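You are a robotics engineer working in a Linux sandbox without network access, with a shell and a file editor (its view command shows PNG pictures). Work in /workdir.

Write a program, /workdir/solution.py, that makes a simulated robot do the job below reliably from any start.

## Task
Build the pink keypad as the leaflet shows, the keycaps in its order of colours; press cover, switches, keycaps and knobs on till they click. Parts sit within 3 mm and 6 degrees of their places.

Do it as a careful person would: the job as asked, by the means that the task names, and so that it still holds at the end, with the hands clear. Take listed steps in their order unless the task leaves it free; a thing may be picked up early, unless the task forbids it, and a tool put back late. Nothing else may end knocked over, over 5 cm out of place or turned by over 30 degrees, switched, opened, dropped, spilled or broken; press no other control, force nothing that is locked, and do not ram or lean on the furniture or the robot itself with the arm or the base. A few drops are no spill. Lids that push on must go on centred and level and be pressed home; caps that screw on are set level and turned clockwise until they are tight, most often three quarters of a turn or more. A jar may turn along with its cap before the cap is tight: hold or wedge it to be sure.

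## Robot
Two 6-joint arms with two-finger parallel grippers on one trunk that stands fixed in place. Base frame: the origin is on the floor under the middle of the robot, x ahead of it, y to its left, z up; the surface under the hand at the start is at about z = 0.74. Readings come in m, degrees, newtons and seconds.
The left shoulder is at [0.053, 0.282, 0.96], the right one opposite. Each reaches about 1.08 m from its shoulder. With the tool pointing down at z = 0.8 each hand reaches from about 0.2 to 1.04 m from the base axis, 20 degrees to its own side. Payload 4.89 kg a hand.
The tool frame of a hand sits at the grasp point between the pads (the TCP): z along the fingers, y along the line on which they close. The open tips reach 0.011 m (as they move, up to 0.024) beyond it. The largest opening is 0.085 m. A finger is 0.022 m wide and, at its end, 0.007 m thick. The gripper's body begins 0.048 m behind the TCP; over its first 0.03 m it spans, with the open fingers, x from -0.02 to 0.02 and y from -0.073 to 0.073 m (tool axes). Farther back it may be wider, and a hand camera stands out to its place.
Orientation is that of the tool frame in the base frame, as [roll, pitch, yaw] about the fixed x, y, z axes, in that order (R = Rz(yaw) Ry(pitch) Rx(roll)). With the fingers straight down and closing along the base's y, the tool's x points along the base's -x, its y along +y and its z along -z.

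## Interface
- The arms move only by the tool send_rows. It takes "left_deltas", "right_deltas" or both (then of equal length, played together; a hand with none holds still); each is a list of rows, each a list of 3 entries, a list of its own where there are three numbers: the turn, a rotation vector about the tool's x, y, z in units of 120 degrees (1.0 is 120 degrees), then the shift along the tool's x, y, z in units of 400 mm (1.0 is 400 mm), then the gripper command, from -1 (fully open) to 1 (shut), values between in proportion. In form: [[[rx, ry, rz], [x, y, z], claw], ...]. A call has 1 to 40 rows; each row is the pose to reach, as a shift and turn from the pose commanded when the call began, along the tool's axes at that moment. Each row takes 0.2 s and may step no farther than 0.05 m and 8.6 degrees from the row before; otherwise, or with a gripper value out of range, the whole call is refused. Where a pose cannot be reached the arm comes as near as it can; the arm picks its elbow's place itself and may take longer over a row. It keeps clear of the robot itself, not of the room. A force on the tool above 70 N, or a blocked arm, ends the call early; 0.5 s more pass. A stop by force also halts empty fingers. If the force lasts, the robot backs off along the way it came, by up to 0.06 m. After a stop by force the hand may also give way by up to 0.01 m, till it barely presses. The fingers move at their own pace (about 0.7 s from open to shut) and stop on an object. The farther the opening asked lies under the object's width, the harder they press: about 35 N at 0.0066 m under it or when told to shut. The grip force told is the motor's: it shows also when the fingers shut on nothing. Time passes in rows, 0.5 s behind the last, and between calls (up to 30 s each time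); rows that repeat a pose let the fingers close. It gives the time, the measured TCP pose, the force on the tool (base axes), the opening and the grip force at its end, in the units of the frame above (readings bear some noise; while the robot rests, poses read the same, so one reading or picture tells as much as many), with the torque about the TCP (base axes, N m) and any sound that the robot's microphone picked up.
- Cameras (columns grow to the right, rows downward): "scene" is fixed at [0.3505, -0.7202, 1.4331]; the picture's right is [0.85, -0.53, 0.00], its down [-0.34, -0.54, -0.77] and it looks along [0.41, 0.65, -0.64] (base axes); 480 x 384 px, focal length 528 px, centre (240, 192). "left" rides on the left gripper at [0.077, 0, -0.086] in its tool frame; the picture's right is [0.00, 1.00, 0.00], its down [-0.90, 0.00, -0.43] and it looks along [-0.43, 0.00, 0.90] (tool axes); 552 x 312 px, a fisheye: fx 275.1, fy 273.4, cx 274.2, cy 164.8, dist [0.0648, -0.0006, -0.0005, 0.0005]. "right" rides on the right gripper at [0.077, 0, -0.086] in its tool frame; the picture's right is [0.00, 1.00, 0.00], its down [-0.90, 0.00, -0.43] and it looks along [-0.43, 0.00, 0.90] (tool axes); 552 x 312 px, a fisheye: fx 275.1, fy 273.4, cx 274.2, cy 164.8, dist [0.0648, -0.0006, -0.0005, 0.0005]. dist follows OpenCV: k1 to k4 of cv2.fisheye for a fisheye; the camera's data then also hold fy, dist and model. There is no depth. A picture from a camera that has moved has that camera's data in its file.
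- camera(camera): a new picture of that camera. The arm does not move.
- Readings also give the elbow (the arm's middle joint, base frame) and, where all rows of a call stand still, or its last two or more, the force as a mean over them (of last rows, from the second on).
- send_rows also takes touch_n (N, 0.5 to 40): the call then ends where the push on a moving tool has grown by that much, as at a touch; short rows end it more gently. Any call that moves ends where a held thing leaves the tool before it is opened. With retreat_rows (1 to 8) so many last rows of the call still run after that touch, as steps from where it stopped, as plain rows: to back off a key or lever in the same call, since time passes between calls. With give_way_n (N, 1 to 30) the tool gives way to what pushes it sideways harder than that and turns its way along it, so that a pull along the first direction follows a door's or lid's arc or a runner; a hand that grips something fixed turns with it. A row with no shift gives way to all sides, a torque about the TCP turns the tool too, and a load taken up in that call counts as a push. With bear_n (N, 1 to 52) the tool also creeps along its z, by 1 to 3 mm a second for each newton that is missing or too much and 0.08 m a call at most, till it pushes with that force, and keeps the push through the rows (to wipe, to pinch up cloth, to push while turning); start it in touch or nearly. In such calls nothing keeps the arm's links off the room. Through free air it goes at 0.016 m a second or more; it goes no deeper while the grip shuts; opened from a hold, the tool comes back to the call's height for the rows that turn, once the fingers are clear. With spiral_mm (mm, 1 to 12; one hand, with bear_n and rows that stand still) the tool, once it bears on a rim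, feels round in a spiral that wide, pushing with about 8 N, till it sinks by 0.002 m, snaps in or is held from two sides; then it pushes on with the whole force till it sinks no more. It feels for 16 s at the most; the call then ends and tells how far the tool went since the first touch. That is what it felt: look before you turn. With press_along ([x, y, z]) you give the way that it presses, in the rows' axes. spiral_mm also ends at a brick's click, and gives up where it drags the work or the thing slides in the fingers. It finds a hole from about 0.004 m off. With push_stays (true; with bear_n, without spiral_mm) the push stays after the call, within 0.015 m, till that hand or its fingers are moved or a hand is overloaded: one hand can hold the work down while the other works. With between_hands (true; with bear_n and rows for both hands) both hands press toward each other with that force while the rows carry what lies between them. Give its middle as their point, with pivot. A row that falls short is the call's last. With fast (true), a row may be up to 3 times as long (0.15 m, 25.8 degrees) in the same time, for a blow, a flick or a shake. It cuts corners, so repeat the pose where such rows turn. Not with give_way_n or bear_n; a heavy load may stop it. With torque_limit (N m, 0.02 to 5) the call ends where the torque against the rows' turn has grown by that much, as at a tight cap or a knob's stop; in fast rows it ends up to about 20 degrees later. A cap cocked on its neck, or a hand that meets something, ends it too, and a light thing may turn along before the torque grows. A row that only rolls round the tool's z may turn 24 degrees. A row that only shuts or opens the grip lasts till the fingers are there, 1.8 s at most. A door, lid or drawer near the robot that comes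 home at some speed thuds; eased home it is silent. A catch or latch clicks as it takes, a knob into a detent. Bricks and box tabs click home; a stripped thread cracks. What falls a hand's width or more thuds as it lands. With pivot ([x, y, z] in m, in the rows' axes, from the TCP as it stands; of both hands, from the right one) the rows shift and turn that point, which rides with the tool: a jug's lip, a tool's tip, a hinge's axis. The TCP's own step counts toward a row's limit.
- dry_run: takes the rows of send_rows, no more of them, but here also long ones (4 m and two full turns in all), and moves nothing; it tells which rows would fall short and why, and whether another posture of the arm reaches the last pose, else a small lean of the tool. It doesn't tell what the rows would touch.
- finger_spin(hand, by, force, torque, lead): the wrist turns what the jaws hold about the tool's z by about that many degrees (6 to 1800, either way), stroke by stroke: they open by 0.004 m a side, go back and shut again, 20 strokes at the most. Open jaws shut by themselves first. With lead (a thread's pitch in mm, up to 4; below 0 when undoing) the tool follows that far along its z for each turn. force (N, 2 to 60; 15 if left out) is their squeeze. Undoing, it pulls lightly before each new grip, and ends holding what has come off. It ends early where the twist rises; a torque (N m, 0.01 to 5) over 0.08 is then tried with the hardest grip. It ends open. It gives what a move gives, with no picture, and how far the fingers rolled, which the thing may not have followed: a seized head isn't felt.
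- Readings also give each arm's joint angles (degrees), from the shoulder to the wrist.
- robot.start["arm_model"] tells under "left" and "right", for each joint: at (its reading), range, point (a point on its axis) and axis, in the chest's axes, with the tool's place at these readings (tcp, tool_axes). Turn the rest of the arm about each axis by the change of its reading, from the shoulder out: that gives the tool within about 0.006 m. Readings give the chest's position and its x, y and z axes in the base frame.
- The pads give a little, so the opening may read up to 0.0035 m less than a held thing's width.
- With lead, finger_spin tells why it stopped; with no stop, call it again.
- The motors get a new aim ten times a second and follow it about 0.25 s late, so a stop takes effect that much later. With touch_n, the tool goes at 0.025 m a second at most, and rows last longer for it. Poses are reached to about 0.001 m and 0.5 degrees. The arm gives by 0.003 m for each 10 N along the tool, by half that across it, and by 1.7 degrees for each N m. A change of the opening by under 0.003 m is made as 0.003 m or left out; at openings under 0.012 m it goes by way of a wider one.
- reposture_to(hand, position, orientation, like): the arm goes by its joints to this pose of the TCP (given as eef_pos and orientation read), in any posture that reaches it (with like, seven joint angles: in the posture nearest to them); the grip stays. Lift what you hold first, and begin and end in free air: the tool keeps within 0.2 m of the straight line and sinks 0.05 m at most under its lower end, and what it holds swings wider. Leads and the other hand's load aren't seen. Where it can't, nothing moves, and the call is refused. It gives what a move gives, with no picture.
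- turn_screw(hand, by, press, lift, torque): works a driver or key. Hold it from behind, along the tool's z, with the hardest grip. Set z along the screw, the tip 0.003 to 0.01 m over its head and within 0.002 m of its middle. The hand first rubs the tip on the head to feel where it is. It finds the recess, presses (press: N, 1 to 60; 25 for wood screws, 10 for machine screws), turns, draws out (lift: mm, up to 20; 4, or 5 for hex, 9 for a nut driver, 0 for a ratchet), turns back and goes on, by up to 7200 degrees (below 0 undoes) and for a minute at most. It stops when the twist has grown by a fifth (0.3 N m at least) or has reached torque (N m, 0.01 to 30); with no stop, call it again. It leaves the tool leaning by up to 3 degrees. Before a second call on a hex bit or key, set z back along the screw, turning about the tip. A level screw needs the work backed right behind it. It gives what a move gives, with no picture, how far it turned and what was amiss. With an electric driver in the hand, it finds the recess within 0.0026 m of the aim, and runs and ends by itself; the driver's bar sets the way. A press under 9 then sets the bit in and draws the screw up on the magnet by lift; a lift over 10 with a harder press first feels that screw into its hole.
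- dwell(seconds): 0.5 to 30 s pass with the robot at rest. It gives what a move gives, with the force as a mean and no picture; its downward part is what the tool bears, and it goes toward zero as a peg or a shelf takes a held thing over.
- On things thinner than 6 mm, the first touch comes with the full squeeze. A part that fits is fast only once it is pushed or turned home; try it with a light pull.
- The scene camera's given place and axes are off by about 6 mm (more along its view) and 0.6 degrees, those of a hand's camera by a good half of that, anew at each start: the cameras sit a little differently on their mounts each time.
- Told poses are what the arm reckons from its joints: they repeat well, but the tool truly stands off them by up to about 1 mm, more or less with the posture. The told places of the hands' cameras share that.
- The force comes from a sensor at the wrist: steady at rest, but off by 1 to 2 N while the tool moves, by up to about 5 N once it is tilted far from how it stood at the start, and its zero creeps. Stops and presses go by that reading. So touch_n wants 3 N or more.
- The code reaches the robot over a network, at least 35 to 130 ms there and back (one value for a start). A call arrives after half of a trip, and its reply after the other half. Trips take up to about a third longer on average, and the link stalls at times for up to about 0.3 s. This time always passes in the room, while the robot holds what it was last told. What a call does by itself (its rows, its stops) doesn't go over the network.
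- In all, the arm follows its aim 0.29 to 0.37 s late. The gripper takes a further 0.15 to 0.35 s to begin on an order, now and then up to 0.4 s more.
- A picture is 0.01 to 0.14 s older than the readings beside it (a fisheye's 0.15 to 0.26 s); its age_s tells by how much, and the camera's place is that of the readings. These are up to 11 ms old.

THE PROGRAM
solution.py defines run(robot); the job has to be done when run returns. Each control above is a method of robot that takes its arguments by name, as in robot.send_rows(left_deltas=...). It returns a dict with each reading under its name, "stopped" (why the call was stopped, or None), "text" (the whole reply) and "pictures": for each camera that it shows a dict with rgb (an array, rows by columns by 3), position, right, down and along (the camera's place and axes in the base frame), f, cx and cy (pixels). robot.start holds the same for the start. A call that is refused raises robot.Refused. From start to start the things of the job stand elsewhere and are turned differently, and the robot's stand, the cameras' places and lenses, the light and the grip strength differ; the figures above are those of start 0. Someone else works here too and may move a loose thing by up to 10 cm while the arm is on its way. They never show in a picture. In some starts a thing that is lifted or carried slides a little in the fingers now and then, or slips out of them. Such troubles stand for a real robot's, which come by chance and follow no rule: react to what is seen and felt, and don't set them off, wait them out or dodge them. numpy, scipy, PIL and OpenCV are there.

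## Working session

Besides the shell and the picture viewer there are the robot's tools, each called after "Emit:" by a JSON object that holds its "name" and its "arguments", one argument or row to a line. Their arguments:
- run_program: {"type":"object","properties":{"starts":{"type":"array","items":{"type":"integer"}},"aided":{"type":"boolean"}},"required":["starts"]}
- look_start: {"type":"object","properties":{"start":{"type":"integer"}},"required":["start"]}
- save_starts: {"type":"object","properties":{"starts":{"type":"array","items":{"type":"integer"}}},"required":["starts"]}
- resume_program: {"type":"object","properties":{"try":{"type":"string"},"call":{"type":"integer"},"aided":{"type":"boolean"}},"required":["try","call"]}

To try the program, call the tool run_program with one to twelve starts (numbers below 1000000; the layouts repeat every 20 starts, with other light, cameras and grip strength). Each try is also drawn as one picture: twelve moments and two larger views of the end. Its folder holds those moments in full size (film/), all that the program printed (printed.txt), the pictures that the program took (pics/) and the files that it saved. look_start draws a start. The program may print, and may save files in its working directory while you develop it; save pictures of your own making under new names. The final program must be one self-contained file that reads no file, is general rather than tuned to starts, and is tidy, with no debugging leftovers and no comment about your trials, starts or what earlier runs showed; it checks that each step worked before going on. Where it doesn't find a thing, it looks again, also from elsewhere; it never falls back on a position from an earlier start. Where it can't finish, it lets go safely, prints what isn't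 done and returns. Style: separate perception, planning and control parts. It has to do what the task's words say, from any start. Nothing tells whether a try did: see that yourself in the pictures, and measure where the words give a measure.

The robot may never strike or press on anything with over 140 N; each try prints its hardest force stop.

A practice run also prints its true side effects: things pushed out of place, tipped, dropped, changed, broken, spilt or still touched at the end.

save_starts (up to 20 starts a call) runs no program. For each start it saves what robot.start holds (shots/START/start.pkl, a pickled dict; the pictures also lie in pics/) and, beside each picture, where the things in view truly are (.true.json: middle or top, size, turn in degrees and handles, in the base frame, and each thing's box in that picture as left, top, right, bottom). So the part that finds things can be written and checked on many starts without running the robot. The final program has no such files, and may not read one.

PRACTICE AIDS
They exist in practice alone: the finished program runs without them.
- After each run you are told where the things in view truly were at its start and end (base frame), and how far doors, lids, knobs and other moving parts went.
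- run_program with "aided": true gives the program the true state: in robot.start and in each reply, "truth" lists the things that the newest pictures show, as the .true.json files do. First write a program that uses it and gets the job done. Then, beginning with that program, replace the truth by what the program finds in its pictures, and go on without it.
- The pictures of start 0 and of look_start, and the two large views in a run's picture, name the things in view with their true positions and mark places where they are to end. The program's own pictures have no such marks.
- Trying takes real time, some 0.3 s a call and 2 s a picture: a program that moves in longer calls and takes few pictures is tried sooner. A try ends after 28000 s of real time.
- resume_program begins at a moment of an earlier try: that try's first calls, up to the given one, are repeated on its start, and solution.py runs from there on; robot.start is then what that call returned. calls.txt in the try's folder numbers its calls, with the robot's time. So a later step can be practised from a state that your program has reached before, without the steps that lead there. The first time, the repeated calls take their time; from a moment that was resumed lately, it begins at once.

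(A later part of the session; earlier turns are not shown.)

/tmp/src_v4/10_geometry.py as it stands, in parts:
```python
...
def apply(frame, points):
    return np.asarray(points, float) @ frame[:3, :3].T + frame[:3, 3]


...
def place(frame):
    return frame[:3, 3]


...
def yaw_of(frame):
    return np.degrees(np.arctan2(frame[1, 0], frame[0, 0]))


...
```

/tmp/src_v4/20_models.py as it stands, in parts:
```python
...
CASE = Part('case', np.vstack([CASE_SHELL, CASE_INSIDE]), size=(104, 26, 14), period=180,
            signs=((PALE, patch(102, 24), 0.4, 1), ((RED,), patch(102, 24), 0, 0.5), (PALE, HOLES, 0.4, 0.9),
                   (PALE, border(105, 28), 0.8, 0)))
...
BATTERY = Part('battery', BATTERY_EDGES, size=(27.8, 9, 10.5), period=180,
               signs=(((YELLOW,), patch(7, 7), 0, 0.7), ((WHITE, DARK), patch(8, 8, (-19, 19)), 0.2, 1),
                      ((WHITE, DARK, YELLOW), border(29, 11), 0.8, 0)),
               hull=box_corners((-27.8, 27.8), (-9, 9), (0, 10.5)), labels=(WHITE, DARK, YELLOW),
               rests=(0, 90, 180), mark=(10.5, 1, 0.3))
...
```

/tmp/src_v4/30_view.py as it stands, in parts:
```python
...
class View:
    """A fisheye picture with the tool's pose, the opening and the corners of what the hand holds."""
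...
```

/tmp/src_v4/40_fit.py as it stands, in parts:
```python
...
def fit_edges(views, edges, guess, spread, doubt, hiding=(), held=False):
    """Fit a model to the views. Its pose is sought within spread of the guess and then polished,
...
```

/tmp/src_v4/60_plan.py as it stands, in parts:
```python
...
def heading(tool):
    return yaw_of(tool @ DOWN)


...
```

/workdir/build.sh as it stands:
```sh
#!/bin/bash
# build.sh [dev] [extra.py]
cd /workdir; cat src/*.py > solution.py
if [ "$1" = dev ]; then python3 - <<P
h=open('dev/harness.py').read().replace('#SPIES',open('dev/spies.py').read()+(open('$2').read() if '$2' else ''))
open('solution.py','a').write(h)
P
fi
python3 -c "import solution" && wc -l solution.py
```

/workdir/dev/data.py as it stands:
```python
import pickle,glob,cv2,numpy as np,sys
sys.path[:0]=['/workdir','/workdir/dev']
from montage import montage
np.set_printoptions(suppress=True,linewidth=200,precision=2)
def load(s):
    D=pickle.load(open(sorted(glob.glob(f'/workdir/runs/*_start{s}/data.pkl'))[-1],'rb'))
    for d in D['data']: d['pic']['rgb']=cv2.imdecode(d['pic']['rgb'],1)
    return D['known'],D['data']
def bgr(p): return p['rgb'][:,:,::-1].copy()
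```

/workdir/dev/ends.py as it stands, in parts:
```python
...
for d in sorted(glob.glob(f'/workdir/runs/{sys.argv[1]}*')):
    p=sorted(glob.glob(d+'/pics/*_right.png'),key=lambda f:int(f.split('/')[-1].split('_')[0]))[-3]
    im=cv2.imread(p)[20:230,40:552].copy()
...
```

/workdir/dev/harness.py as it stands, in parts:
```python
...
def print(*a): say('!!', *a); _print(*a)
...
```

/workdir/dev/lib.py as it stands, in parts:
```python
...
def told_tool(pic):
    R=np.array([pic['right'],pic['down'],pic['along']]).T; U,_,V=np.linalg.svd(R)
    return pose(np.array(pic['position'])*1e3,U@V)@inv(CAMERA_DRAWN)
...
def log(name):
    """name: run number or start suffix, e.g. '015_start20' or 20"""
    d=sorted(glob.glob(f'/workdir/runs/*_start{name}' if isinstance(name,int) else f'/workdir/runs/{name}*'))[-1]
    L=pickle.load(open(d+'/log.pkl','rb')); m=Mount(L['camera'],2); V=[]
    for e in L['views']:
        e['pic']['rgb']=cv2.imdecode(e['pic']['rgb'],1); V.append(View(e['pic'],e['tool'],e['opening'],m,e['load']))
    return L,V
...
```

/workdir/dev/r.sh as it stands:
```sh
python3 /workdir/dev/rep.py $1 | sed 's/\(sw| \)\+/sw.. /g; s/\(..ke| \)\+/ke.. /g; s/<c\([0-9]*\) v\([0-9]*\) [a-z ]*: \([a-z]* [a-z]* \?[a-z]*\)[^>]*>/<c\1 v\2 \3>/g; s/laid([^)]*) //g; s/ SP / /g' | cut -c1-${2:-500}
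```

View /workdir/viz/a.png

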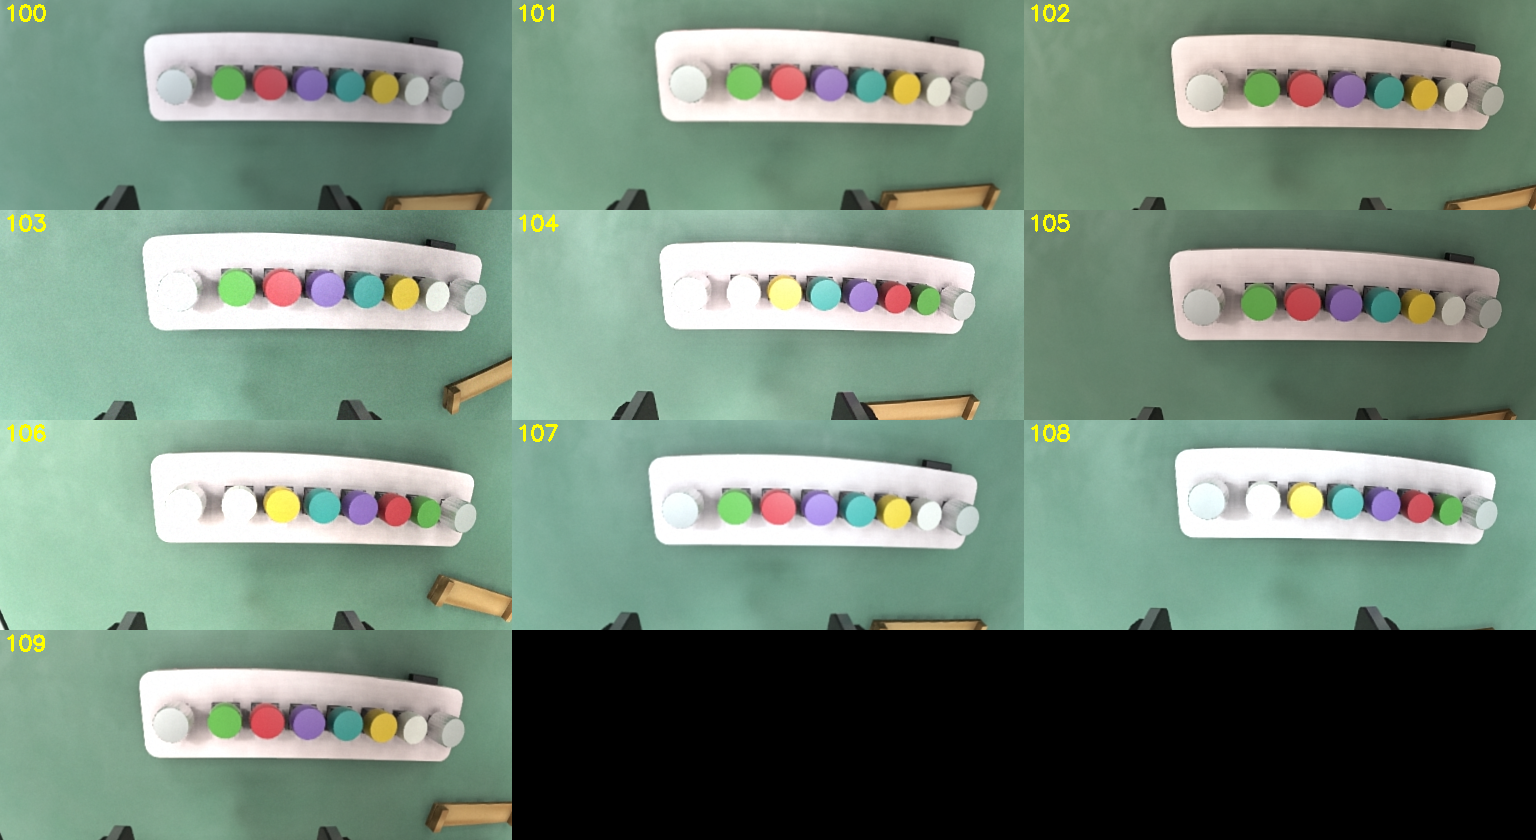

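```bash
cd /workdir && cat dev/harness.py dev/spies.py | cut -c1-220
```

```text
# ======== practice harness ========
import pickle, sys, time, traceback
np.set_printoptions(suppress=True, linewidth=200, precision=2)
LOG = dict(views=[], events=[]); B = [None]; T0 = time.time(); LAST_TRUTH = [[]]
def _t(): return B[0].arm.reply['time'] if B[0] else 0
OUT = open('trace.txt', 'w'); _print = print
def say(*a): _print(f'[{_t():.0f} c{NCALL[0]} v{len(LOG["views"])-1}]', *a, file=OUT, flush=True)
def print(*a): say('!!', *a); _print(*a)
NCALL = [0]
def _look(self):
    r = self.listen(self.robot.camera(camera=self.side)); NCALL[0] += 1
    picture = r['pictures'][self.side]; LAST_TRUTH[0] = r.get('truth') or []
    f = sys._getframe(1); names = []
    while f and f.f_code.co_name != 'run': names.append(f.f_code.co_name); f = f.f_back
    b = B[0]
    LOG['views'].append(dict(pic={**picture, 'rgb': cv2.imencode('.png', picture['rgb'])[1]}, tool=self.tool, opening=self.opening, load=self.load,
        tag='/'.join(n for n in names if n in ('survey','calibrate','find_keypad','read_leaflet','approach','grasp','line_up','install','look_from','inspect','check_laid','catches','set_down','examine','examine_keypad','
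        done=len(b.done), keypad=b.keypad, held=b.held, truth=r.get('truth'), time=_t()))
    return View(picture, self.tool, self.opening, self.mount, self.load)
Arm.look = _look
_send = Arm.send
def _send2(self, poses, **o):
    NCALL[0] += 1
    try: _send(self, poses, **o)
    finally:
        extra = [l[:110] for l in self.reply['text'].split('\n') if not l.startswith(('left', 'right', 'chest', 'time')) and 'by as much as was asked' not in l and 'stops so far' not in l]
        err = place(inv(poses[-1]) @ self.tool)
        LOG['events'].append((_t(), sys._getframe(1).f_code.co_name, sys._getframe(2).f_code.co_name, err, self.tool, self.opening, self.reply[self.side + '_ft_force'], o))
        if norm(err) > 8 and not o: say('TEXT', place(self.tool), heading(self.tool), tilt_of(self.tool), self.reply['text'][:300].replace('\n', ' '), self.reply[self.side + '_joint angles'])
        if o or extra or norm(err) > 3: say('   send', o, 'z %.1f' % self.tool[2, 3], 'err', err, 'F', self.reply[self.side + '_ft_force'], 'w %.1f' % self.opening, 'stop' if self.reply['stopped'] else '', *extra)
Arm.send = _send2
def rel(a, b):
    d = inv(a) @ b; return np.r_[place(d), rotation_vector(d)]
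def spy(name, show, owner=None):
    f = getattr(owner, name) if owner else globals()[name]
    def g(*a, **k):
        r = f(*a, **k)
        try: text = show(r, *a, **k)
        except Exception as e: text = 'spy error %r' % e
        if text is not None: say(name, text)
        return r
    setattr(owner, name, g) if owner else globals().__setitem__(name, g)
def true_near(p, name=''):
    T = [t for t in LAST_TRUTH[0] if name.split()[-1] in t['name']]
    if not T: return ''
    t = min(T, key=lambda t: norm(np.array(t['centre'][:2]) * 1e3 - p[:2, 3]))
    return f"true d{np.array(t['centre'][:2]) * 1e3 - p[:2, 3]} foot {t['foot_top_z'][0]} tilt {t['tilt']}"
_init = Builder.__init__
def _init2(self, robot): _init(self, robot); B[0] = self
Builder.__init__ = _init2
#SPIES
_run = run
def run(robot):
    try: _run(robot)
    except Exception: print(traceback.format_exc())
    finally:
        LOG['camera'] = B[0].arm.mount.camera; LOG['table'] = B[0].table
        pickle.dump(LOG, open('log.pkl', 'wb')); print('END done', len(B[0].done), 'real %.0f' % (time.time() - T0))
spy('calibrate', lambda r, v, p, g: f'{len(v)} views cam {rel(CAMERA_DRAWN, v[0].mount.camera)} ' + ('FAIL' if r is None else f'z {r[2,3]:.2f} tilt {tilt_of(r):.2f}'))
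spy('read_order', lambda r, v: r)
spy('find_keypad', lambda r, b: f'{place(b.keypad)} {yaw_of(b.keypad):.2f} {true_near(b.keypad @ shift(y=-2.5), "case")}', Builder)
spy('close_estimate', lambda r, v, p, g, t: p.name + (' NONE at %s' % place(g) if r is None else f' {place(r)} yaw {yaw_of(r):.1f} tilt {tilt_of(r):.1f} moved {apart(r, g):.1f} {true_near(r, p.name)}'))
spy('refit', lambda r, v, p, g: f'q {r.quality:.2f} d {rel(v[0].tool, r.pose)[:3] - rel(v[0].tool, g)[:3]} r {rel(g, r.pose)[3:]}' if len(v) == 1 else None)
spy('best_grip', lambda r, *a: f'yaw {heading(r[0]):.0f} makeshift {r[1]} strain {strain(r[0], a[3]):.0f}' if len(a[2]) == 1 else None)
spy('in_fingers', lambda r, s, seen: f'{place(seen)} w {B[0].arm.opening:.1f}')
spy('fit_held', lambda r, v, p, h: f'q {r.quality:.2f} n {len(r.points)} d {rel(h, r.pose)}')
_mk = Builder.measure_keypad
def _mk2(self, views, *a):
    old = self.keypad; r = _mk(self, views, *a)
    f = fit_edges(views[-1:], keypad_after(self.done).edges, self.keypad, (1, 1, 0, 0, 0, .5), (9, 9, .01, .05, .05, 9))
    say('measure_keypad', r, rel(old, self.keypad)[[0, 1, 2, 5]], f'last view q {f.quality:.2f} n {len(f.points)}', rel(self.keypad, f.pose)[[0, 1, 5]]); return r
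Builder.measure_keypad = _mk2
spy('settle', lambda r, a, g: f'{rel(g, a.tool)}', Arm)
spy('touch', lambda r, a, g, *k, **kw: None if B[0].held is None or a.load is None else f'foot {(a.tool @ B[0].held)[2,3] - B[0].keypad[2,3] - B[0].steps[len(B[0].done)].seat[2,3]:.2f} over seat', Arm)
spy('install', lambda r, b, s: f'=== {s.part.name} {s.seat[0,3]:.0f} done', Builder)
spy('catches', lambda r, b, s, c: f'{r} yaw {yaw_of(c):.0f}', Builder)
spy('fit_laid', lambda r, v, p, s: f'q {r[0].quality:.2f} err {r[1]:.1f} {rel(s, r[0].pose)}')
spy('press', lambda r, *a: r, Builder)
spy('survey', lambda r, b: '', Builder)
def true_all(p, name):
    T = [t for t in LAST_TRUTH[0] if name.split()[-1] in t['name'] and (name.split()[0] in t['name'])]
    if not T: return 'true?'
    t = min(T, key=lambda t: norm(np.array(t['centre']) * 1e3 - p))
    return f"true e{norm(np.array(t['centre']) * 1e3 - p):.0f} t{t['tilt']}"
def _ff(r, v, p, spots, loose=False, others=(), upright=True):
    if not upright: return None
    LOG.setdefault('fallen', []).append(dict(last=len(LOG['views']), n=len(v), part=p.name, spots=spots, loose=loose, others=others, pose=r.pose, q=r.quality))
    return f'{"K" if loose else "T"} q{r.quality:.2f} t{tilt_of(r.pose):.0f} {true_all(apply(r.pose, p.middle), p.name)} at {apply(r.pose, p.middle)}'
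spy('fit_fallen', _ff)
spy('strays', lambda r, *a: f'{len(r)} {[place(w)[:2].round() for w in r]}')
spy('rescue_grips', lambda r, p, w, *a: f'w {r[0][1]:.1f} heading {heading(r[0][0]):.0f} lean {180 - tilt_of(r[0][0]):.0f} righting {righting(inv(r[0][0]) @ w)} mid {apply(inv(r[0][0]) @ w, p.middle)}')
spy('fit_resting', lambda r, v, p, g, thorough: f'{p.name} q {r.quality:.2f} z {r.pose[2,3]:.0f} tilt {tilt_of(r.pose):.0f} {thorough}')
spy('way_out', lambda r, p, w, *a: f'DRAG {place(r)[:2].round()} from {place(w).round()}')
```

```bash
cd /workdir && ./build.sh dev
```

```text
1961 solution.py
```

Emit:
{"name": "run_program", "arguments": {
  "starts": [102,108],
  "aided": true
}}

```text
start 102: the program ran to its end; ended at 871 s after 546 calls; force stops 0; side effects: none; picture: runs/035_start102/film.png
truly, at the start (base frame, m): keypad case middle [0.692, -0.068, 0.75], turned -94.0 degrees; keypad battery middle [0.786, -0.266, 0.745], turned 0.0 degrees; keypad board middle [0.492, 0.187, 0.757], turned -167.0 degrees; keypad cover middle [0.492, 0.006, 0.746], turned 79.0 degrees; key switch middle [0.719, -0.26, 0.748], turned 137.0 degrees; white keycap middle [0.986, -0.302, 0.745], turned -14.0 degrees; key switch middle [0.816, -0.06, 0.748], turned -14.0 degrees; yellow keycap middle [0.59, -0.267, 0.745], turned -85.0 degrees; key switch middle [0.747, 0.084, 0.748], turned 32.0 degrees; teal keycap middle [0.798, -0.205, 0.745], turned -157.0 degrees; key switch middle [0.547, 0.17, 0.748], turned -38.0 degrees; purple keycap middle [0.851, -0.292, 0.745], turned 115.0 degrees; key switch middle [0.495, 0.163, 0.748], turned 12.0 degrees; red keycap middle [0.616, -0.143, 0.745], turned 38.0 degrees; key switch middle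 [0.503, 0.288, 0.748], turned 115.0 degrees; green keycap middle [0.753, -0.221, 0.745], turned -89.0 degrees
truly, at the end (base frame, m): keypad case middle [0.694, -0.068, 0.75], turned -95.0 degrees; keypad battery middle [0.696, -0.068, 0.75], turned -94.0 degrees; keypad board middle [0.697, -0.068, 0.766], turned -95.0 degrees; keypad cover middle [0.696, -0.068, 0.758], turned -95.0 degrees; key switch middle [0.701, -0.013, 0.766], turned 175.0 degrees; white keycap middle [0.701, -0.013, 0.775], turned 92.0 degrees; key switch middle [0.699, -0.035, 0.766], turned -5.0 degrees; yellow keycap middle [0.699, -0.035, 0.775], turned -101.0 degrees; teal keycap middle [0.697, -0.057, 0.775], turned -161.0 degrees; key switch middle [0.694, -0.101, 0.766], turned -94.0 degrees; purple keycap middle [0.695, -0.079, 0.775], turned -24.0 degrees; key switch middle [0.692, -0.123, 0.766], turned -4.0 degrees; red keycap middle [0.694, -0.101, 0.775], turned 34.0 degrees; key switch middle [0.697, -0.057, 0.766], turned 86.0 degrees; green keycap middle [0.692, -0.123, 0.775], turned -94.0 degrees; silver knob middle [0.703, 0.015, 0.775], turned -28.0 degrees
END done 17 real 493

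start 108: the program ran to its end; ended at 753 s after 486 calls; force stops 0; side effects: none; picture: runs/035_start108/film.png
truly, at the start (base frame, m): keypad case middle [0.647, -0.01, 0.75], turned 88.0 degrees; keypad battery middle [0.694, -0.161, 0.745], turned -8.0 degrees; keypad board middle [0.672, 0.18, 0.75], turned -170.0 degrees; keypad cover middle [0.491, -0.165, 0.746], turned 59.0 degrees; key switch middle [0.493, 0.056, 0.748], turned 123.0 degrees; white keycap middle [0.678, -0.232, 0.745], turned -11.0 degrees; key switch middle [0.564, 0.08, 0.748], turned 50.0 degrees; yellow keycap middle [0.64, -0.352, 0.745], turned 162.0 degrees; key switch middle [0.446, -0.025, 0.748], turned 119.0 degrees; teal keycap middle [0.612, -0.217, 0.745], turned -54.0 degrees; key switch middle [0.664, 0.226, 0.748], turned -92.0 degrees; purple keycap middle [0.745, -0.073, 0.745], turned 163.0 degrees; key switch middle [0.697, 0.224, 0.748], turned -13.0 degrees; red keycap middle [0.483, -0.299, 0.745], turned -132.0 degrees; key switch middle [0.451, 0.173, 0.748], turned 130.0 degrees; green keycap middle [0.777, -0.237, 0.745], turned 153.0 degrees
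truly, at the end (base frame, m): keypad case middle [0.646, -0.011, 0.75], turned 88.0 degrees; keypad battery middle [0.644, -0.011, 0.75], turned 88.0 degrees; keypad board middle [0.643, -0.011, 0.766], turned 88.0 degrees; keypad cover middle [0.643, -0.011, 0.758], turned 88.0 degrees; key switch middle [0.644, 0.022, 0.766], turned 178.0 degrees; white keycap middle [0.641, -0.065, 0.775], turned 167.0 degrees; key switch middle [0.644, 0.0, 0.766], turned -92.0 degrees; yellow keycap middle [0.642, -0.043, 0.775], turned -51.0 degrees; key switch middle [0.641, -0.065, 0.766], turned 89.0 degrees; teal keycap middle [0.643, -0.022, 0.775], turned -56.0 degrees; key switch middle [0.643, -0.022, 0.766], turned -92.0 degrees; purple keycap middle [0.644, 0.0, 0.775], turned -19.0 degrees; key switch middle [0.645, 0.044, 0.766], turned -91.0 degrees; red keycap middle [0.644, 0.022, 0.775], turned -123.0 degrees; key switch middle [0.642, -0.043, 0.766], turned 88.0 degrees; green keycap middle [0.645, 0.044, 0.775], turned 148.0 degrees
END done 17 real 433
```

```bash
cd /workdir && dev/r.sh 035; ls runs/034_start102/pics | grep png | sed 's/_right.png//' | tr '\n' ' ' | cut -c1-500; echo; cat runs/034_start102/pics/$(ls runs/034_start102/pics | grep json | sed -n 30p); echo; grep -n -A12 "in_fingers" runs/035_start102/trace.txt | head -24 | cut -c1-200
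```

```text
035_start102 ba| rest(board 0.56 744 6) rest(board 0.83 748 22) bo| rest(cover 0.73 740 1) T F rest(cover 0.73 740 1) PRESST co| sw.. sw.. sw.. S sw.. none(v93) none(v94) none(v97) S none(v107) none(v108) ke.. kn| kn| <c546 v144 END done 17 real 493>
035_start108 ba| bo| rest(cover 0.73 741 0) T F rest(cover 0.73 741 0) co| sw.. none(v60) sw.. none(v81) ke.. ke.. kn| kn| <c486 v117 END done 17 real 433>
000_left.png 000 000_scene.png 003 006 008 010 013 015 017 020 022 025 027 030 032 034 037 039 042 046 049 051 054 057 060 063 069 074 087 094 097 099 101 104 107 114 119 131 138 140 142 145 147 150 157 161 173 179 182 184 186 188 191 198 202 214 220 223 225 227 229 232 239 243 251 257 259 261 264 266 269 274 278 288 290 292 294 297 299 301 305 310 313 318 322 329 331 333 335 337 340 347 357 367 373 376 382 384 389 399 402 409 413 422 425 430 434 446 449 454 458 468 471 477 481 492 494 496 498 5

{"position": [0.5913, -0.0197, 0.9079], "right": [0.9968, -0.0803, 0.0024], "down": [-0.0733, -0.8976, 0.4346], "along": [-0.0327, -0.4334, -0.9006], "f": 275.1, "cx": 274.2, "cy": 164.8, "fy": 273.4, "dist": [0.0648, -0.0006, -0.0005, 0.0005], "model": "fisheye", "age_s": 0.199}
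9:[85 c53 v23] in_fingers [ 0.1   0.01 28.29] w 18.0
10-[90 c56 v24] measure_keypad True [-0.11 -0.39  0.52  0.08] last view q 1.00 n 63 [-0.11 -0.    0.  ]
11-[93 c58 v24]    send {'touch_n': 6} z 786.4 err [-0.19 -0.37 -0.68] F [0.6, 0.1, 0.2] w 18.0 
12-[93 c58 v24] touch foot 12.68 over seat
13-[94 c60 v25] measure_keypad True [ 0.17  0.29 -0.31 -0.13] last view q 0.97 n 153 [0.01 0.16 0.13]
14-[102 c64 v25] settle [-0.16  0.15 -0.2   0.1  -0.   -0.21]
15-[104 c65 v25]    send {'touch_n': 4.0} z 773.2 err [-0.19 -0.14 -3.8 ] F [0.5, -0.5, 1.1] w 18.0 stop
16-[104 c65 v25] touch foot -0.20 over seat
17-[118 c75 v29] measure_keypad True [-0.16  0.14  0.1   0.07] last view q 0.92 n 183 [ 0.16  0.18 -0.02]
18-[118 c75 v29] fit_laid q 0.69 err 1.1 [-0.01 -0.61  0.35 -0.88 -0.34  0.8 ]
19-[118 c75 v29] install === battery 0 done
20-[118 c75 v29] fit_resting board q 0.56 z 744 tilt 6 False
21-[139 c85 v33] fit_resting board q 0.83 z 748 tilt 22 True
--
27:[165 c94 v35] in_fingers [  0.21 -83.07  25.89] w 12.0
28-[170 c97 v36] measure_keypad True [-0.11  0.71 -0.49  0.  ] last view q 0.92 n 261 [0. 0. 0.]
29-[174 c99 v36]    send {'touch_n': 6} z 793.5 err [-0.3   0.06  0.11] F [0.4, 0.0, -0.3] w 12.0 
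30-[174 c99 v36] touch foot 10.89 over seat
31-[175 c101 v37] measure_keypad True [-0.05 -0.01  0.06  0.  ] last view q 0.93 n 125 [-0.18  0.02 -0.01]
32-[182 c105 v37] settle [-0.22 -0.19  0.77  0.3   0.1   0.16]
33-[185 c106 v37]    send {'touch_n': 4.0} z 783.4 err [-0.11 -0.   -4.73] F [0.1, -0.3, 0.3] w 12.0 stop
34-[185 c106 v37] touch foot 1.17 over seat
35-[201 c116 v41] measure_keypad True [ 0.14 -0.64 -0.1  -0.11] last view q 0.71 n 145 [ 0.13  0.13 -0.02]
36-[201 c116 v41] fit_laid q 0.58 err 0.9 [ 0.05  0.15  0.43  0.32  0.19 -0.08]
```

```bash
cd /workdir && cat > dev/pv.py <<'E'
from lib import *
import json
def pics(run, mount):
    out={}
    for f in sorted(glob.glob(f'/workdir/runs/{run}/pics/*_right.json')):
        p=json.load(open(f)); p['rgb']=cv2.imread(f[:-4]+'png')[:,:,::-1].copy()
        out[int(f.split('/')[-1][:3])]=View(p,told_tool(p),18,mount)
    return out
E
cat > dev/t1.py <<'E'
from pv import *
L,V=log('035_start102'); P=pics('034_start102',V[0].mount)
ks=[57,60,63,69,74,87,114,119,157,161,198,202]
ims=[]
for k in ks:
    im=cv2.resize(P[k].rgb[60:312,140:410,::-1],None,fx=1.4,fy=1.4,interpolation=cv2.INTER_CUBIC).copy(); cv2.putText(im,str(k),(4,20),0,.7,(0,255,255),2); ims.append(im)
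    print(k,place(P[k].tool).round(1),round(heading(P[k].tool),1))
cv2.imwrite('/workdir/viz/a.png',np.vstack([np.hstack(ims[i:i+4]) for i in range(0,12,4)]))
E
rm -f viz/a.png; cd dev && python3 t1.py
```

```text
57 [ 799.6 -157.4  855.7] 0.3
60 [ 830.  -266.5  816.4] 0.0
63 [ 785.7 -266.2  791.7] 0.0
69 [ 690.9 -112.   821.4] -94.4
74 [695.4 -62.  786.6] -94.4
87 [585.3 -96.7 822.5] -94.6
114 [ 691.7 -105.2  820.7] -94.3
119 [695.3 -60.6 785.8] -94.3
157 [ 691.8 -105.2  821.7] -94.7
161 [695.1 -60.  786.5] -94.7
198 [ 691.9 -106.   820.7] -94.3
202 [695.7 -60.3 786.1] -94.8
```

View /workdir/viz/a.png

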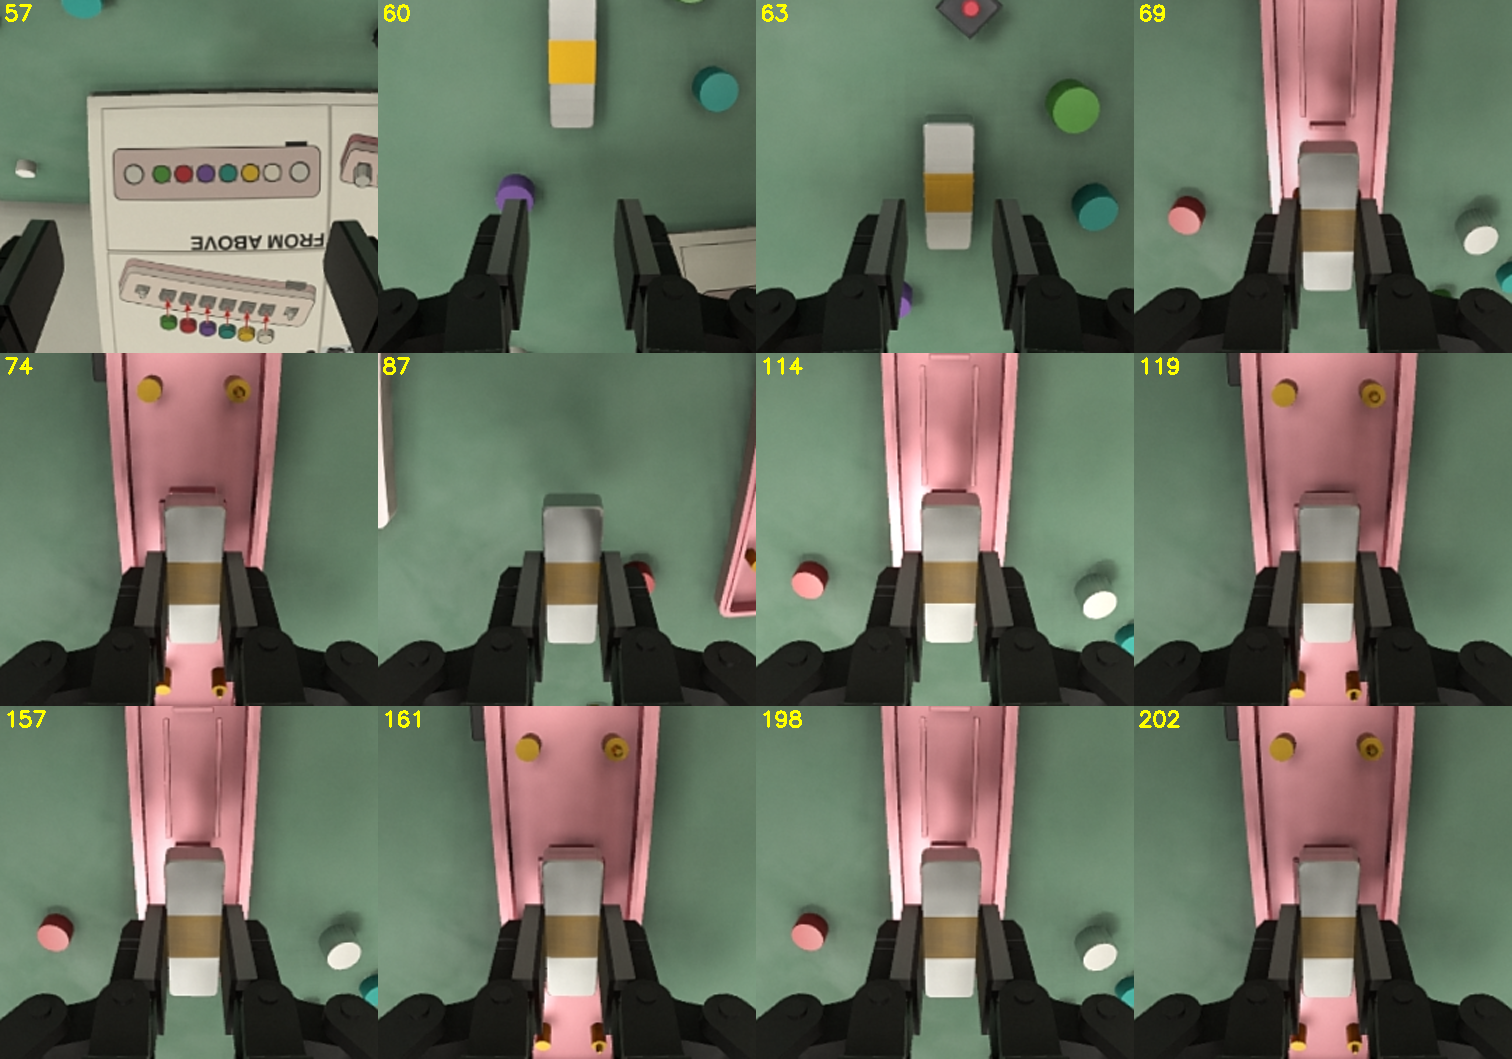

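```bash
cd /workdir && cat > dev/t1.py <<'E'
from pv import *
L,V=log('035_start102'); P=pics('034_start102',V[0].mount)
for i in (22,23,24,25):
    e=L['views'][i]; print(i,e['tag'],place(e['tool']).round(1),place(told_tool(e['pic'])).round(1), e['keypad'] is not None and (place(e['keypad']).round(1),round(yaw_of(e['keypad']),2)))
K=L['views'][26]['keypad']; print(place(K),yaw_of(K))
for ks in ([69,74],[114,119],[157,161],[198,202],[239,243],[274,278]):
    vs=[P[k] for k in ks]
    for v in vs: v.load=apply(L['views'][25]['held'],BATTERY.corners)
    f=fit_edges(vs,CASE.edges,K,(4,4,0,0,0,2),(9,9,.3,.05,.05,9))
    print(ks,round(f.quality,2),len(f.points),rel(K,f.pose).round(1),'tool in case',place(inv(K)@vs[1].tool).round(1))
print('good',place(inv(K)@told_tool(L['views'][25]['pic'])).round(1))
E
cd dev && python3 t1.py; sed -n 1,109p ../src/30_view.py
```

```text
22 look_from/approach [ 832.2 -266.6  816. ] [ 831.8 -265.8  816.2] (array([695.1, -69.1, 740.7]), np.float64(-94.06))
23 approach [ 786.7 -267.5  792.3] [ 786.1 -266.8  792.3] (array([695.1, -69.1, 740.7]), np.float64(-94.06))
24 look_from/line_up/install [ 691.6 -113.8  821. ] [ 691.3 -113.4  821. ] (array([695.1, -69.1, 740.7]), np.float64(-94.06))
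25 line_up/install [694.3 -69.2 786.5] [693.7 -68.4 786.4] (array([694.7, -68.9, 741.2]), np.float64(-93.98))
[694.96 -69.12 740.91] -94.11154917259572
[69, 74] 0.94 216 [-0.6 -0.6  0.   0.   0.  -0. ] tool in case [-7.1 -0.1 45.7]
[114, 119] 0.96 216 [-0.9 -0.6  0.1  0.   0.   0. ] tool in case [-8.6 -0.3 44.9]
[157, 161] 0.98 212 [-1.  -0.5  0.   0.   0.   0.1] tool in case [-9.1 -0.5 45.6]
[198, 202] 0.96 215 [-0.9 -0.4  0.   0.   0.  -0. ] tool in case [-8.8  0.1 45.2]
[239, 243] 0.96 193 [-0.8 -0.4 -0.1  0.   0.  -0. ] tool in case [-9.5 -0.  45.2]
[274, 278] 0.91 192 [-1.3 -0.2 -0.1 -0.  -0.1 -0.1] tool in case [-3.3 -0.5 45. ]
good [-0.6 -1.3 45.5]

# ---------------------------------------------------------------------------------------------
# Perception: pictures
# ---------------------------------------------------------------------------------------------

CAMERA_DRAWN = shift(76.8, 0, -85.8) @ turn(y=-25.46) @ turn(z=90)

HUES = ((-25, RED), (35, PURPLE), (85, BLUE), (150, TEAL), (200, GREEN), (257, YELLOW), (297, OTHER))
GREY_FROM_TABLE = np.array([0.22, 0.12])


def fingertip(opening):
    """How far the fingertips reach beyond the TCP at this opening."""
    return np.sqrt(57 ** 2 - (opening / 2 - 6) ** 2) - 32.8


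def finger_blocks(opening):
    """Corners of the blocks that make up the fingers, in the tool frame."""
    inner, tip = opening / 2, fingertip(opening) - 2.4
    blocks = [box_corners((-11, 11), (inner, inner + 7), (tip - 40, tip)),
              box_corners((-7, 7), (inner + 6, inner + 13), (tip - 45, tip - 8)),
              np.vstack([box_corners((-18, 18), (inner, inner + 17), (tip - 38,)),
                         box_corners((-15, 15), (inner + 37,), (tip - 50,)),
                         box_corners((-18, 18), (inner, inner + 45), (tip - 75,))])]
    return blocks + [block * [1, -1, 1] for block in blocks]


@dataclass
class Mount:
    """Where a hand's camera sits on its tool, and how many pixels off that may be."""
    camera: np.ndarray = field(default_factory=CAMERA_DRAWN.copy)
    doubt: int = 16


class View:
    """A fisheye picture with the tool's pose, the opening and the corners of what the hand holds."""

    def __init__(self, picture, tool, opening, mount, load=None):
        self.rgb, self.tool, self.opening, self.mount, self.load = picture['rgb'], tool, opening, mount, load
        self.focal = np.array([picture['f'], picture['fy']])
        self.middle = np.array([picture['cx'], picture['cy']])
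        self.lens = np.r_[np.asarray(picture['dist'])[::-1], 1]

    @property
    def camera(self):
        return self.tool @ self.mount.camera

    def project(self, points, camera=None):
        local = apply(inv(self.camera if camera is None else camera), points)
        radius = norm(local[..., :2], axis=-1) + 1e-9
        angle = np.arctan2(radius, local[..., 2])
        stretch = angle * np.polyval(self.lens, angle ** 2) / radius
        return self.middle + self.focal * local[..., :2] * stretch[..., None]

    def mask(self, blocks):
        """The pixels that these convex blocks cover."""
        mask = np.zeros(self.rgb.shape[:2], np.uint8)
        for block in blocks:
            cv2.fillConvexPoly(mask, cv2.convexHull(self.project(block).round().astype(np.int32)), 1)
        return mask

    def clear(self, with_load=True):
        """The pixels that neither the fingers nor, if so asked, their load hide."""
        blocks = finger_blocks(self.opening) + ([self.load] if with_load and self.load is not None else [])
        hidden = self.mask([apply(self.tool, block) for block in blocks])
        return 1 - cv2.dilate(hidden, np.ones((2 * self.mount.doubt + 1,) * 2, np.uint8))

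    @staticmethod
    def sample(image, pixels, method=cv2.INTER_NEAREST, border=cv2.BORDER_CONSTANT):
        grid = pixels.astype(np.float32).reshape(len(pixels), -1, 2)
        values = cv2.remap(image, grid, None, method, borderMode=border)
        return values.reshape(pixels.shape[:-1] + image.shape[2:])

    @cached_property
    def smooth(self):
        return cv2.GaussianBlur(self.rgb.astype(np.float32), (0, 0), 0.6)

    @cached_property
    def tones(self):
        """Red and blue against green, counted from grey, and the brightness against the table's."""
        level = np.log(cv2.GaussianBlur(self.smooth, (0, 0), 0.6) + 8)
        tones = level - level[..., 1:2] * np.float32([1, 0, 1])
        tones = tones[..., [0, 2, 1]]
        some = tones[:200:4, ::4].reshape(-1, 3)
        greenish = some[(some[:, 0] + some[:, 1] < -0.25) & (some[:, 0] < -0.08)]
        table = np.median(greenish if len(greenish) else some, axis=0)
        return (tones - table - np.r_[GREY_FROM_TABLE, 0]).astype(np.float32)

    @cached_property
    def labels(self):
        red, blue, light = np.moveaxis(self.tones, -1, 0)
        hue = (np.degrees(np.arctan2(blue, red)) - HUES[0][0]) % 360 + HUES[0][0]
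        labels = np.array([label for _, label in HUES], np.uint8)[np.digitize(hue, [h for h, _ in HUES]) - 1]
        grey = np.hypot(red, blue) < 0.14
        labels[grey] = np.where(light[grey] > -0.12, WHITE, DARK)
        labels[np.hypot(red + GREY_FROM_TABLE[0], blue + GREY_FROM_TABLE[1]) < 0.115] = TABLE
        return labels

    def chart(self, points, slant=58, hiding=()):
        """The labels at these points; unseen where hidden or more than slant degrees from below the camera."""
        labels = self.sample(self.labels * self.clear() * (1 - self.mask(hiding)), self.project(points))
        sight = points - place(self.camera)
        return labels * (-sight[..., 2] > norm(sight, axis=-1) * np.cos(np.radians(slant)))


def grid(xs, ys, z):
    """Level points, indexed by x and then by y."""
    return np.stack(np.meshgrid(xs, ys, [z], indexing='ij'), -1)[:, :, 0].astype(float)
```

```bash
cd /workdir && cat src/40_fit.py src/50_find.py
```

```text
# ---------------------------------------------------------------------------------------------
# Perception: fitting edge models
# ---------------------------------------------------------------------------------------------

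PROFILE_STEP = 0.25


@dataclass
class Fit:
    pose: np.ndarray
    quality: float = 0.0
    points: np.ndarray = field(default_factory=lambda: np.zeros((0, 3)))


def visible_edges(view, edges, frame, clear):
    """The samples that show as a clean edge: their points, pixels and normals in the picture."""
    points, outward = apply(frame, edges[:, :3]), edges[:, 3:6] @ frame[:3, :3].T
    wall, up = edges[:, 6], frame[:3, 2]
    pixels = view.project(points)
    along = view.project(points + 0.1 * np.cross(up, outward)) - pixels
    normals = along[:, ::-1] * [1, -1] / (norm(along, axis=1, keepdims=True) + 1e-9)
    band = abs(((view.project(points + wall[:, None] * up) - pixels) * normals).sum(1))
    facing = ((place(view.camera) - points) * outward).sum(1) > 0
    clean = facing & (band > 2.5) | (wall <= 0) & (~facing | (band < 1.0))
    outline = wall == OUTLINE
    if outline.any():
        hull = cv2.convexHull(pixels[outline].astype(np.float32))
        clean[outline] = [cv2.pointPolygonTest(hull, tuple(pixel), True) < 0.1 for pixel in pixels[outline]]
    inside = ((pixels > 3) & (pixels < np.array(clear.shape[::-1]) - 4)).all(1)
    use = clean & inside & (view.sample(clear, pixels) > 0)
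    return edges[use, :3], pixels[use], normals[use]


def edge_profiles(view, pixels, normals, reach):
    """The contrast across each sample, from -reach to reach pixels along its normal."""
    offsets = np.arange(-reach - 0.5, reach + 0.51, PROFILE_STEP)
    lines = pixels[:, None] + offsets[:, None] * normals[:, None]
    aside = normals[:, None, ::-1] * [1, -1]
    colour = sum(view.sample(view.smooth, lines + k * aside, cv2.INTER_CUBIC, cv2.BORDER_REPLICATE)
                 for k in (-1, 0, 1)) / 3
    return norm(colour[:, 4:] - colour[:, :-4], axis=2), colour[:, 2:-2].mean(2)


def measure_edges(views, clears, edges, frame, reach):
    """For all views together: the points, their contrast and brightness profiles, and how far
    each point shifts along its normal for each of the pose's six steps."""
    found = []
    for view, clear in zip(views, clears):
        points, pixels, normals = visible_edges(view, edges, frame, clear)
        if len(points):
            slopes = [((view.project(apply(frame @ twist(step), points)) - pixels) * normals).sum(1) / 0.1
                      for step in 0.1 * np.eye(6)]
            found.append((points, *edge_profiles(view, pixels, normals, reach), np.transpose(slopes)))
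    return [np.concatenate(column) for column in zip(*found)]


def best_step(contrast, brightness, slopes, spread):
    """The step within the spread that lays the most samples on edges, by a narrowing random search."""
    relative = contrast / (brightness + 40)
    evidence = (relative / (relative + 0.08)).astype(np.float32)
    first = np.arange(len(evidence)) * evidence.shape[1]
    random = np.random.default_rng(0)
    steps = random.uniform(-1, 1, (3000, 6)) * spread
    for blur, scatter in ((6, 0.25), (4, 0.12), (3, 0.06), (2, 0.03), (1, 0.0)):
        table = cv2.GaussianBlur(evidence, (0, 1), blur, sigmaY=0.1).ravel()
        index = steps @ slopes.T / PROFILE_STEP + evidence.shape[1] / 2
        scores = table[first + index.clip(0, evidence.shape[1] - 1).astype(int)].sum(1)
        best = steps[np.argsort(-scores)[:40]]
        children = best.repeat(25, 0) + random.normal(size=(1000, 6)) * spread * scatter
        steps = np.vstack([best, children.clip(-spread, spread)])
    return steps[0]


def fit_edges(views, edges, guess, spread, doubt, hiding=(), held=False):
    """Fit a model to the views. Its pose is sought within spread of the guess and then polished,
    with doubt as the guess's standard error; both are three shifts and three turns in the part's
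    frame. Blocks in hiding stand in front of the model."""
    spread, doubt = np.array(spread, float), np.array(doubt, float)
    clears = [view.clear(not held) * (1 - view.mask(hiding)) for view in views]
    step = np.zeros(6)
    for share in (1.0, 0.3):
        probe = measure_edges(views, clears, edges, guess @ twist(step), 1)
        if not probe:
            return Fit(guess)
        reach = int(min(50, (abs(probe[3]) @ spread).max() * share + 3))
        step += best_step(*measure_edges(views, clears, edges, guess @ twist(step), reach)[1:], spread * share)
    for reach in (2.0, 1.5, 1.5):
        found = measure_edges(views, clears, edges, guess @ twist(step), reach)
        if not found or len(found[0]) < 12:
            return Fit(guess)
        points, contrast, brightness, slopes = found
        rows, peak = np.arange(len(points)), contrast[:, 1:-1].argmax(1) + 1
        before, top, after = (contrast[rows, peak + k] for k in (-1, 0, 1))
        offsets = (peak + (0.5 * (before - after) / (before - 2 * top + after - 1e-6)).clip(-1, 1)) * PROFILE_STEP - reach
        strong = (top >= np.maximum(before, after)) & (top > 0.035 * (brightness[rows, peak] + 40))
        change = np.zeros(6)
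        for _ in range(5):
            weights = strong / (0.35 ** 2 + (offsets - slopes @ change) ** 2)
            change = np.linalg.solve(slopes.T * weights @ slopes + np.diag(doubt ** -2.0),
                                     slopes.T * weights @ offsets - step / doubt ** 2)
        step += change
    matched = strong & (abs(offsets - slopes @ change) < 0.8)
    return Fit(guess @ twist(step), matched.mean(), points[matched])


# ---------------------------------------------------------------------------------------------
# Perception: finding things
# ---------------------------------------------------------------------------------------------

WORK_AREA = ((240, 1120), (-660, 480))
WEAKEST_SIGHTING = 0.2


@cache
def kernel_of(region, reach, cell, yaw):
    steps = np.arange(-int(reach / cell), int(reach / cell) + 1) * cell
    local = apply(turn(z=-yaw), grid(steps, steps, 0))
    kernel = region(local[..., 0], local[..., 1]).astype(np.float32)
    return kernel / kernel.sum()


def sightings(view, part, table):
    """Where the view seems to show the part lying on the table: (score, pose), best first."""
    cell = 4.0 if part.long else 2.0 if part.period == 180 else 1.5
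    points = grid(*(np.arange(low, high, 10) for low, high in WORK_AREA), table + part.face)
    shown = points[view.chart(points) != UNSEEN]
    if not len(shown):
        return []
    xs, ys = (np.arange(low - 10, high + 10, cell) for low, high in zip(shown.min(0)[:2], shown.max(0)))
    points = grid(xs, ys, table + part.face)
    labels = view.chart(points)
    masks = [np.isin(labels, sign[0]).astype(np.float32) for sign in part.signs]
    reach = max(19, np.hypot(part.size[0] + 8, part.size[1] + 8))
    best, best_yaw = np.zeros(labels.shape, np.float32), np.zeros(labels.shape)
    for yaw in np.arange(0, 180, 5 if part.long else 12) if part.period == 180 else (0,):
        score = np.ones_like(best)
        for mask, (_, region, against, towards) in zip(masks, part.signs):
            share = cv2.filter2D(mask, -1, kernel_of(region, reach, cell, yaw), borderType=cv2.BORDER_CONSTANT)
            score *= ((share - against) / (towards - against)).clip(0, 1)
            if score.max() < WEAKEST_SIGHTING:
                break
        score = cv2.GaussianBlur(score, (0, 0), 0.6)
        best_yaw[score > best] = yaw
        best = np.maximum(best, score)
    sight = points - place(view.camera)
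    best *= (-sight[..., 2] / norm(sight, axis=-1)) ** 0.2
    found = []
    while best.max() > WEAKEST_SIGHTING and len(found) < 12:
        i, j = np.unravel_index(best.argmax(), best.shape)
        found.append((float(best[i, j]), flat(xs[i], ys[j], table, best_yaw[i, j])))
        cv2.circle(best, (int(j), int(i)), int((part.size[0] + 6) / cell), 0, -1)
    return found


def distinct(found, distance):
    """Of these (score, pose), those with no better one within the distance, best first."""
    kept = []
    for score, where in sorted(found, key=lambda pair: -pair[0]):
        if all(apart(where, other) > distance for _, other in kept):
            kept.append((score, where))
    return kept


def candidates(views, part, table):
    """The sightings of all views, merged: (score, pose), best first."""
    return distinct([pair for view in views for pair in sightings(view, part, table)], part.size[0] + 6)


def fit_lying(views, part, guess, slack=4.0):
    """Fit a part that lies flat near the guess; one whose signs show no turn is tried at several."""
    swing = {0: 0, 90: 12, 180: 4 if part.long else 10}[part.period]
    fits = [fit_edges(views, part.edges, guess @ turn(z=yaw), (slack, slack, 0, 0, 0, swing),
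                      (9, 9, 0.5, 0.2, 0.2, 20 if swing else 0.01))
            for yaw in ((0, 22.5, 45, 67.5) if part.period == 90 else (0,))]
    return max(fits, key=lambda fit: fit.quality)


def best_views(views, where):
    """The four nearest views, those that show this pose before the others."""
    def remoteness(view):
        shown = view.sample(view.clear(), view.project(place(where)[None]))[0]
        return apart(view.camera, where) + 500 * (not shown)

    return sorted(views, key=remoteness)[:4]


def fit_resting(views, part, guess, thorough):
    """Fit a long part that lies flat on the table or, if thorough, may rest on other things.
    A fit that is out by whole key places looks fair too, so those shifts are tried as well."""
    def fit_at(where):
        return fit_edges(views, part.edges, where, (10, 8, 8, 7, 4, 4), (20, 20, 20, 20, 20, 20))

    views, fits = best_views(views, guess), []
    ways = itertools.product((0, 20, -20), (2, 17), (0, 5, -5, 12, -12), (0, 11, -11, 25, -25))
    for along, height, pitch, roll in ways if thorough else [next(ways)]:
        rise = np.sin(np.radians([abs(pitch), abs(roll)])) @ part.size[:2]
        fits.append(fit_at(guess @ shift(along, 0, height + rise) @ turn(roll, pitch)))
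        best = max(fits, key=lambda fit: fit.quality)
        if best.quality > 0.9 - 0.003 * len(fits):
            break
    if thorough:
        shifted = [fit_at(best.pose @ shift(22 * places)) for places in (-3, -2, -1, 1, 2, 3)]
        best = max([best, *shifted], key=lambda fit: fit.quality)
    turned = part is BOARD and mark_contrast(views, best.pose, SOCKET) < 0
    return refit(views, part, best.pose @ turn(z=180 * turned))


def mark_contrast(views, frame, mark):
    """How much brighter the mark's points are than their like after a half turn of the frame."""
    means = []
    for points in (apply(frame, mark), apply(frame @ turn(z=180), mark)):
        pixels = [view.project(points) for view in views]
        seen = np.concatenate([view.sample(view.tones, where)[view.sample(view.clear(), where) > 0, 2]
                               for view, where in zip(views, pixels)])
        means.append(seen.mean() if len(seen) else 0.0)
    return means[0] - means[1]


def refit(views, part, guess):
    """Fit a part whose pose is known to a few millimetres; only a long one may have left the level."""
    if part.long:
        return fit_edges(views, part.edges, guess, (4, 4, 3, 3, 1.5, 2), (9, 9, 3, 3, 3, 9))
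    swing = 4 if part.period else 0
    return fit_edges(views, part.edges, guess, (3, 3, 0, 0, 0, swing), (9, 9, 0.2, 0.2, 0.2, 5 * swing + 0.01))


def close_estimate(view, part, guess, table):
    """The pose of the part in a view from close above the guess, or None."""
    if part.long:
        fit = refit([view], part, guess)
        return fit.pose if fit.quality > 0.5 else None
    near = [where for _, where in sightings(view, part, table) if apart(where, guess) < 15]
    if not near:
        return None
    fit = fit_lying([view], part, near[0])
    least = max(0.65, fit_lying([view], RIVALS[part], near[0]).quality) if part in RIVALS else 0.4
    return flat(*place(fit.pose), yaw_of(fit.pose)) if fit.quality >= least else None


def fit_laid(views, part, seat):
    """Fit a part that was laid into its seat. Also returns how far its worst corner is from there."""
    fit = fit_edges(views, part.edges, seat, (5, 5, 4, 6, 3, 4), (9, 9, 3, 3, 3, 9))
    corners = part.corners * (1, 1, 0)
    return fit, norm(apply(fit.pose, corners) - apply(seat, corners), axis=1).max()


def shows(views, part, where):
    """Whether a round part shows at this pose, by its outline and its colour."""
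    top = apply(where, grid(range(-4, 5, 2), range(-4, 5, 2), part.size[2]))
    coloured = max(np.isin(view.chart(top), part.signs[0][0]).mean() for view in views)
    fit = refit(views, part, where)
    return coloured > 0.5 and fit.quality > 0.3 and apart(fit.pose, where) < 2.5


def fit_held(view, part, held):
    """Fit the part in the fingers; the pose is in the tool's frame."""
    spread, doubt = (((3, 3, 3, 3, 3, 3), (3, 3, 3, 3, 3, 3)) if part.long
                     else ((3, 1, 0, 0, 0, 0), (3, 0.5, 0.1, 0.1, 0.1, 0.1)))
    fit = fit_edges([view], part.edges, view.tool @ held, spread, doubt, held=True)
    return replace(fit, pose=inv(view.tool) @ fit.pose)


def calibrate(views, part, guess):
    """Find the camera's place on the tool from views of one part, and return the part's pose.
    None if the views disagree."""
    mount, where = views[0].mount, guess

    def misses(x, pairs):
        camera, frame = CAMERA_DRAWN @ twist(x[:6]), guess @ twist(x[6:])
        return [view.project(apply(frame, fit.points), view.tool @ camera) - pixels for view, fit, pixels in pairs]

    x = np.zeros(12)
    for slack in (11, 4, 2):
        fits = [fit_edges([view], part.edges, where, slack * np.array([1, 1, 0.7, 0, 0, 0.4]), (9, 9, 9, 1, 1, 9))
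                for view in views]
        pairs = [(view, fit, view.project(apply(fit.pose, fit.points)))
                 for view, fit in zip(views, fits) if fit.quality > 0.4 and len(fit.points) > 40]
        if len(pairs) < 4:
            return None
        x = least_squares(lambda x: np.r_[np.vstack(misses(x, pairs)).ravel(), x[:6] / (4, 4, 4, 0.5, 0.5, 0.5)],
                          x, loss='cauchy', f_scale=slack / 3).x
        mount.camera, where = CAMERA_DRAWN @ twist(x[:6]), guess @ twist(x[6:])
    agreeing = sum(np.median(norm(miss, axis=1)) < 1.5 for miss in misses(x, pairs))
    if agreeing < 0.75 * len(views):
        mount.camera = CAMERA_DRAWN.copy()
        return None
    mount.doubt = 2
    return where
```

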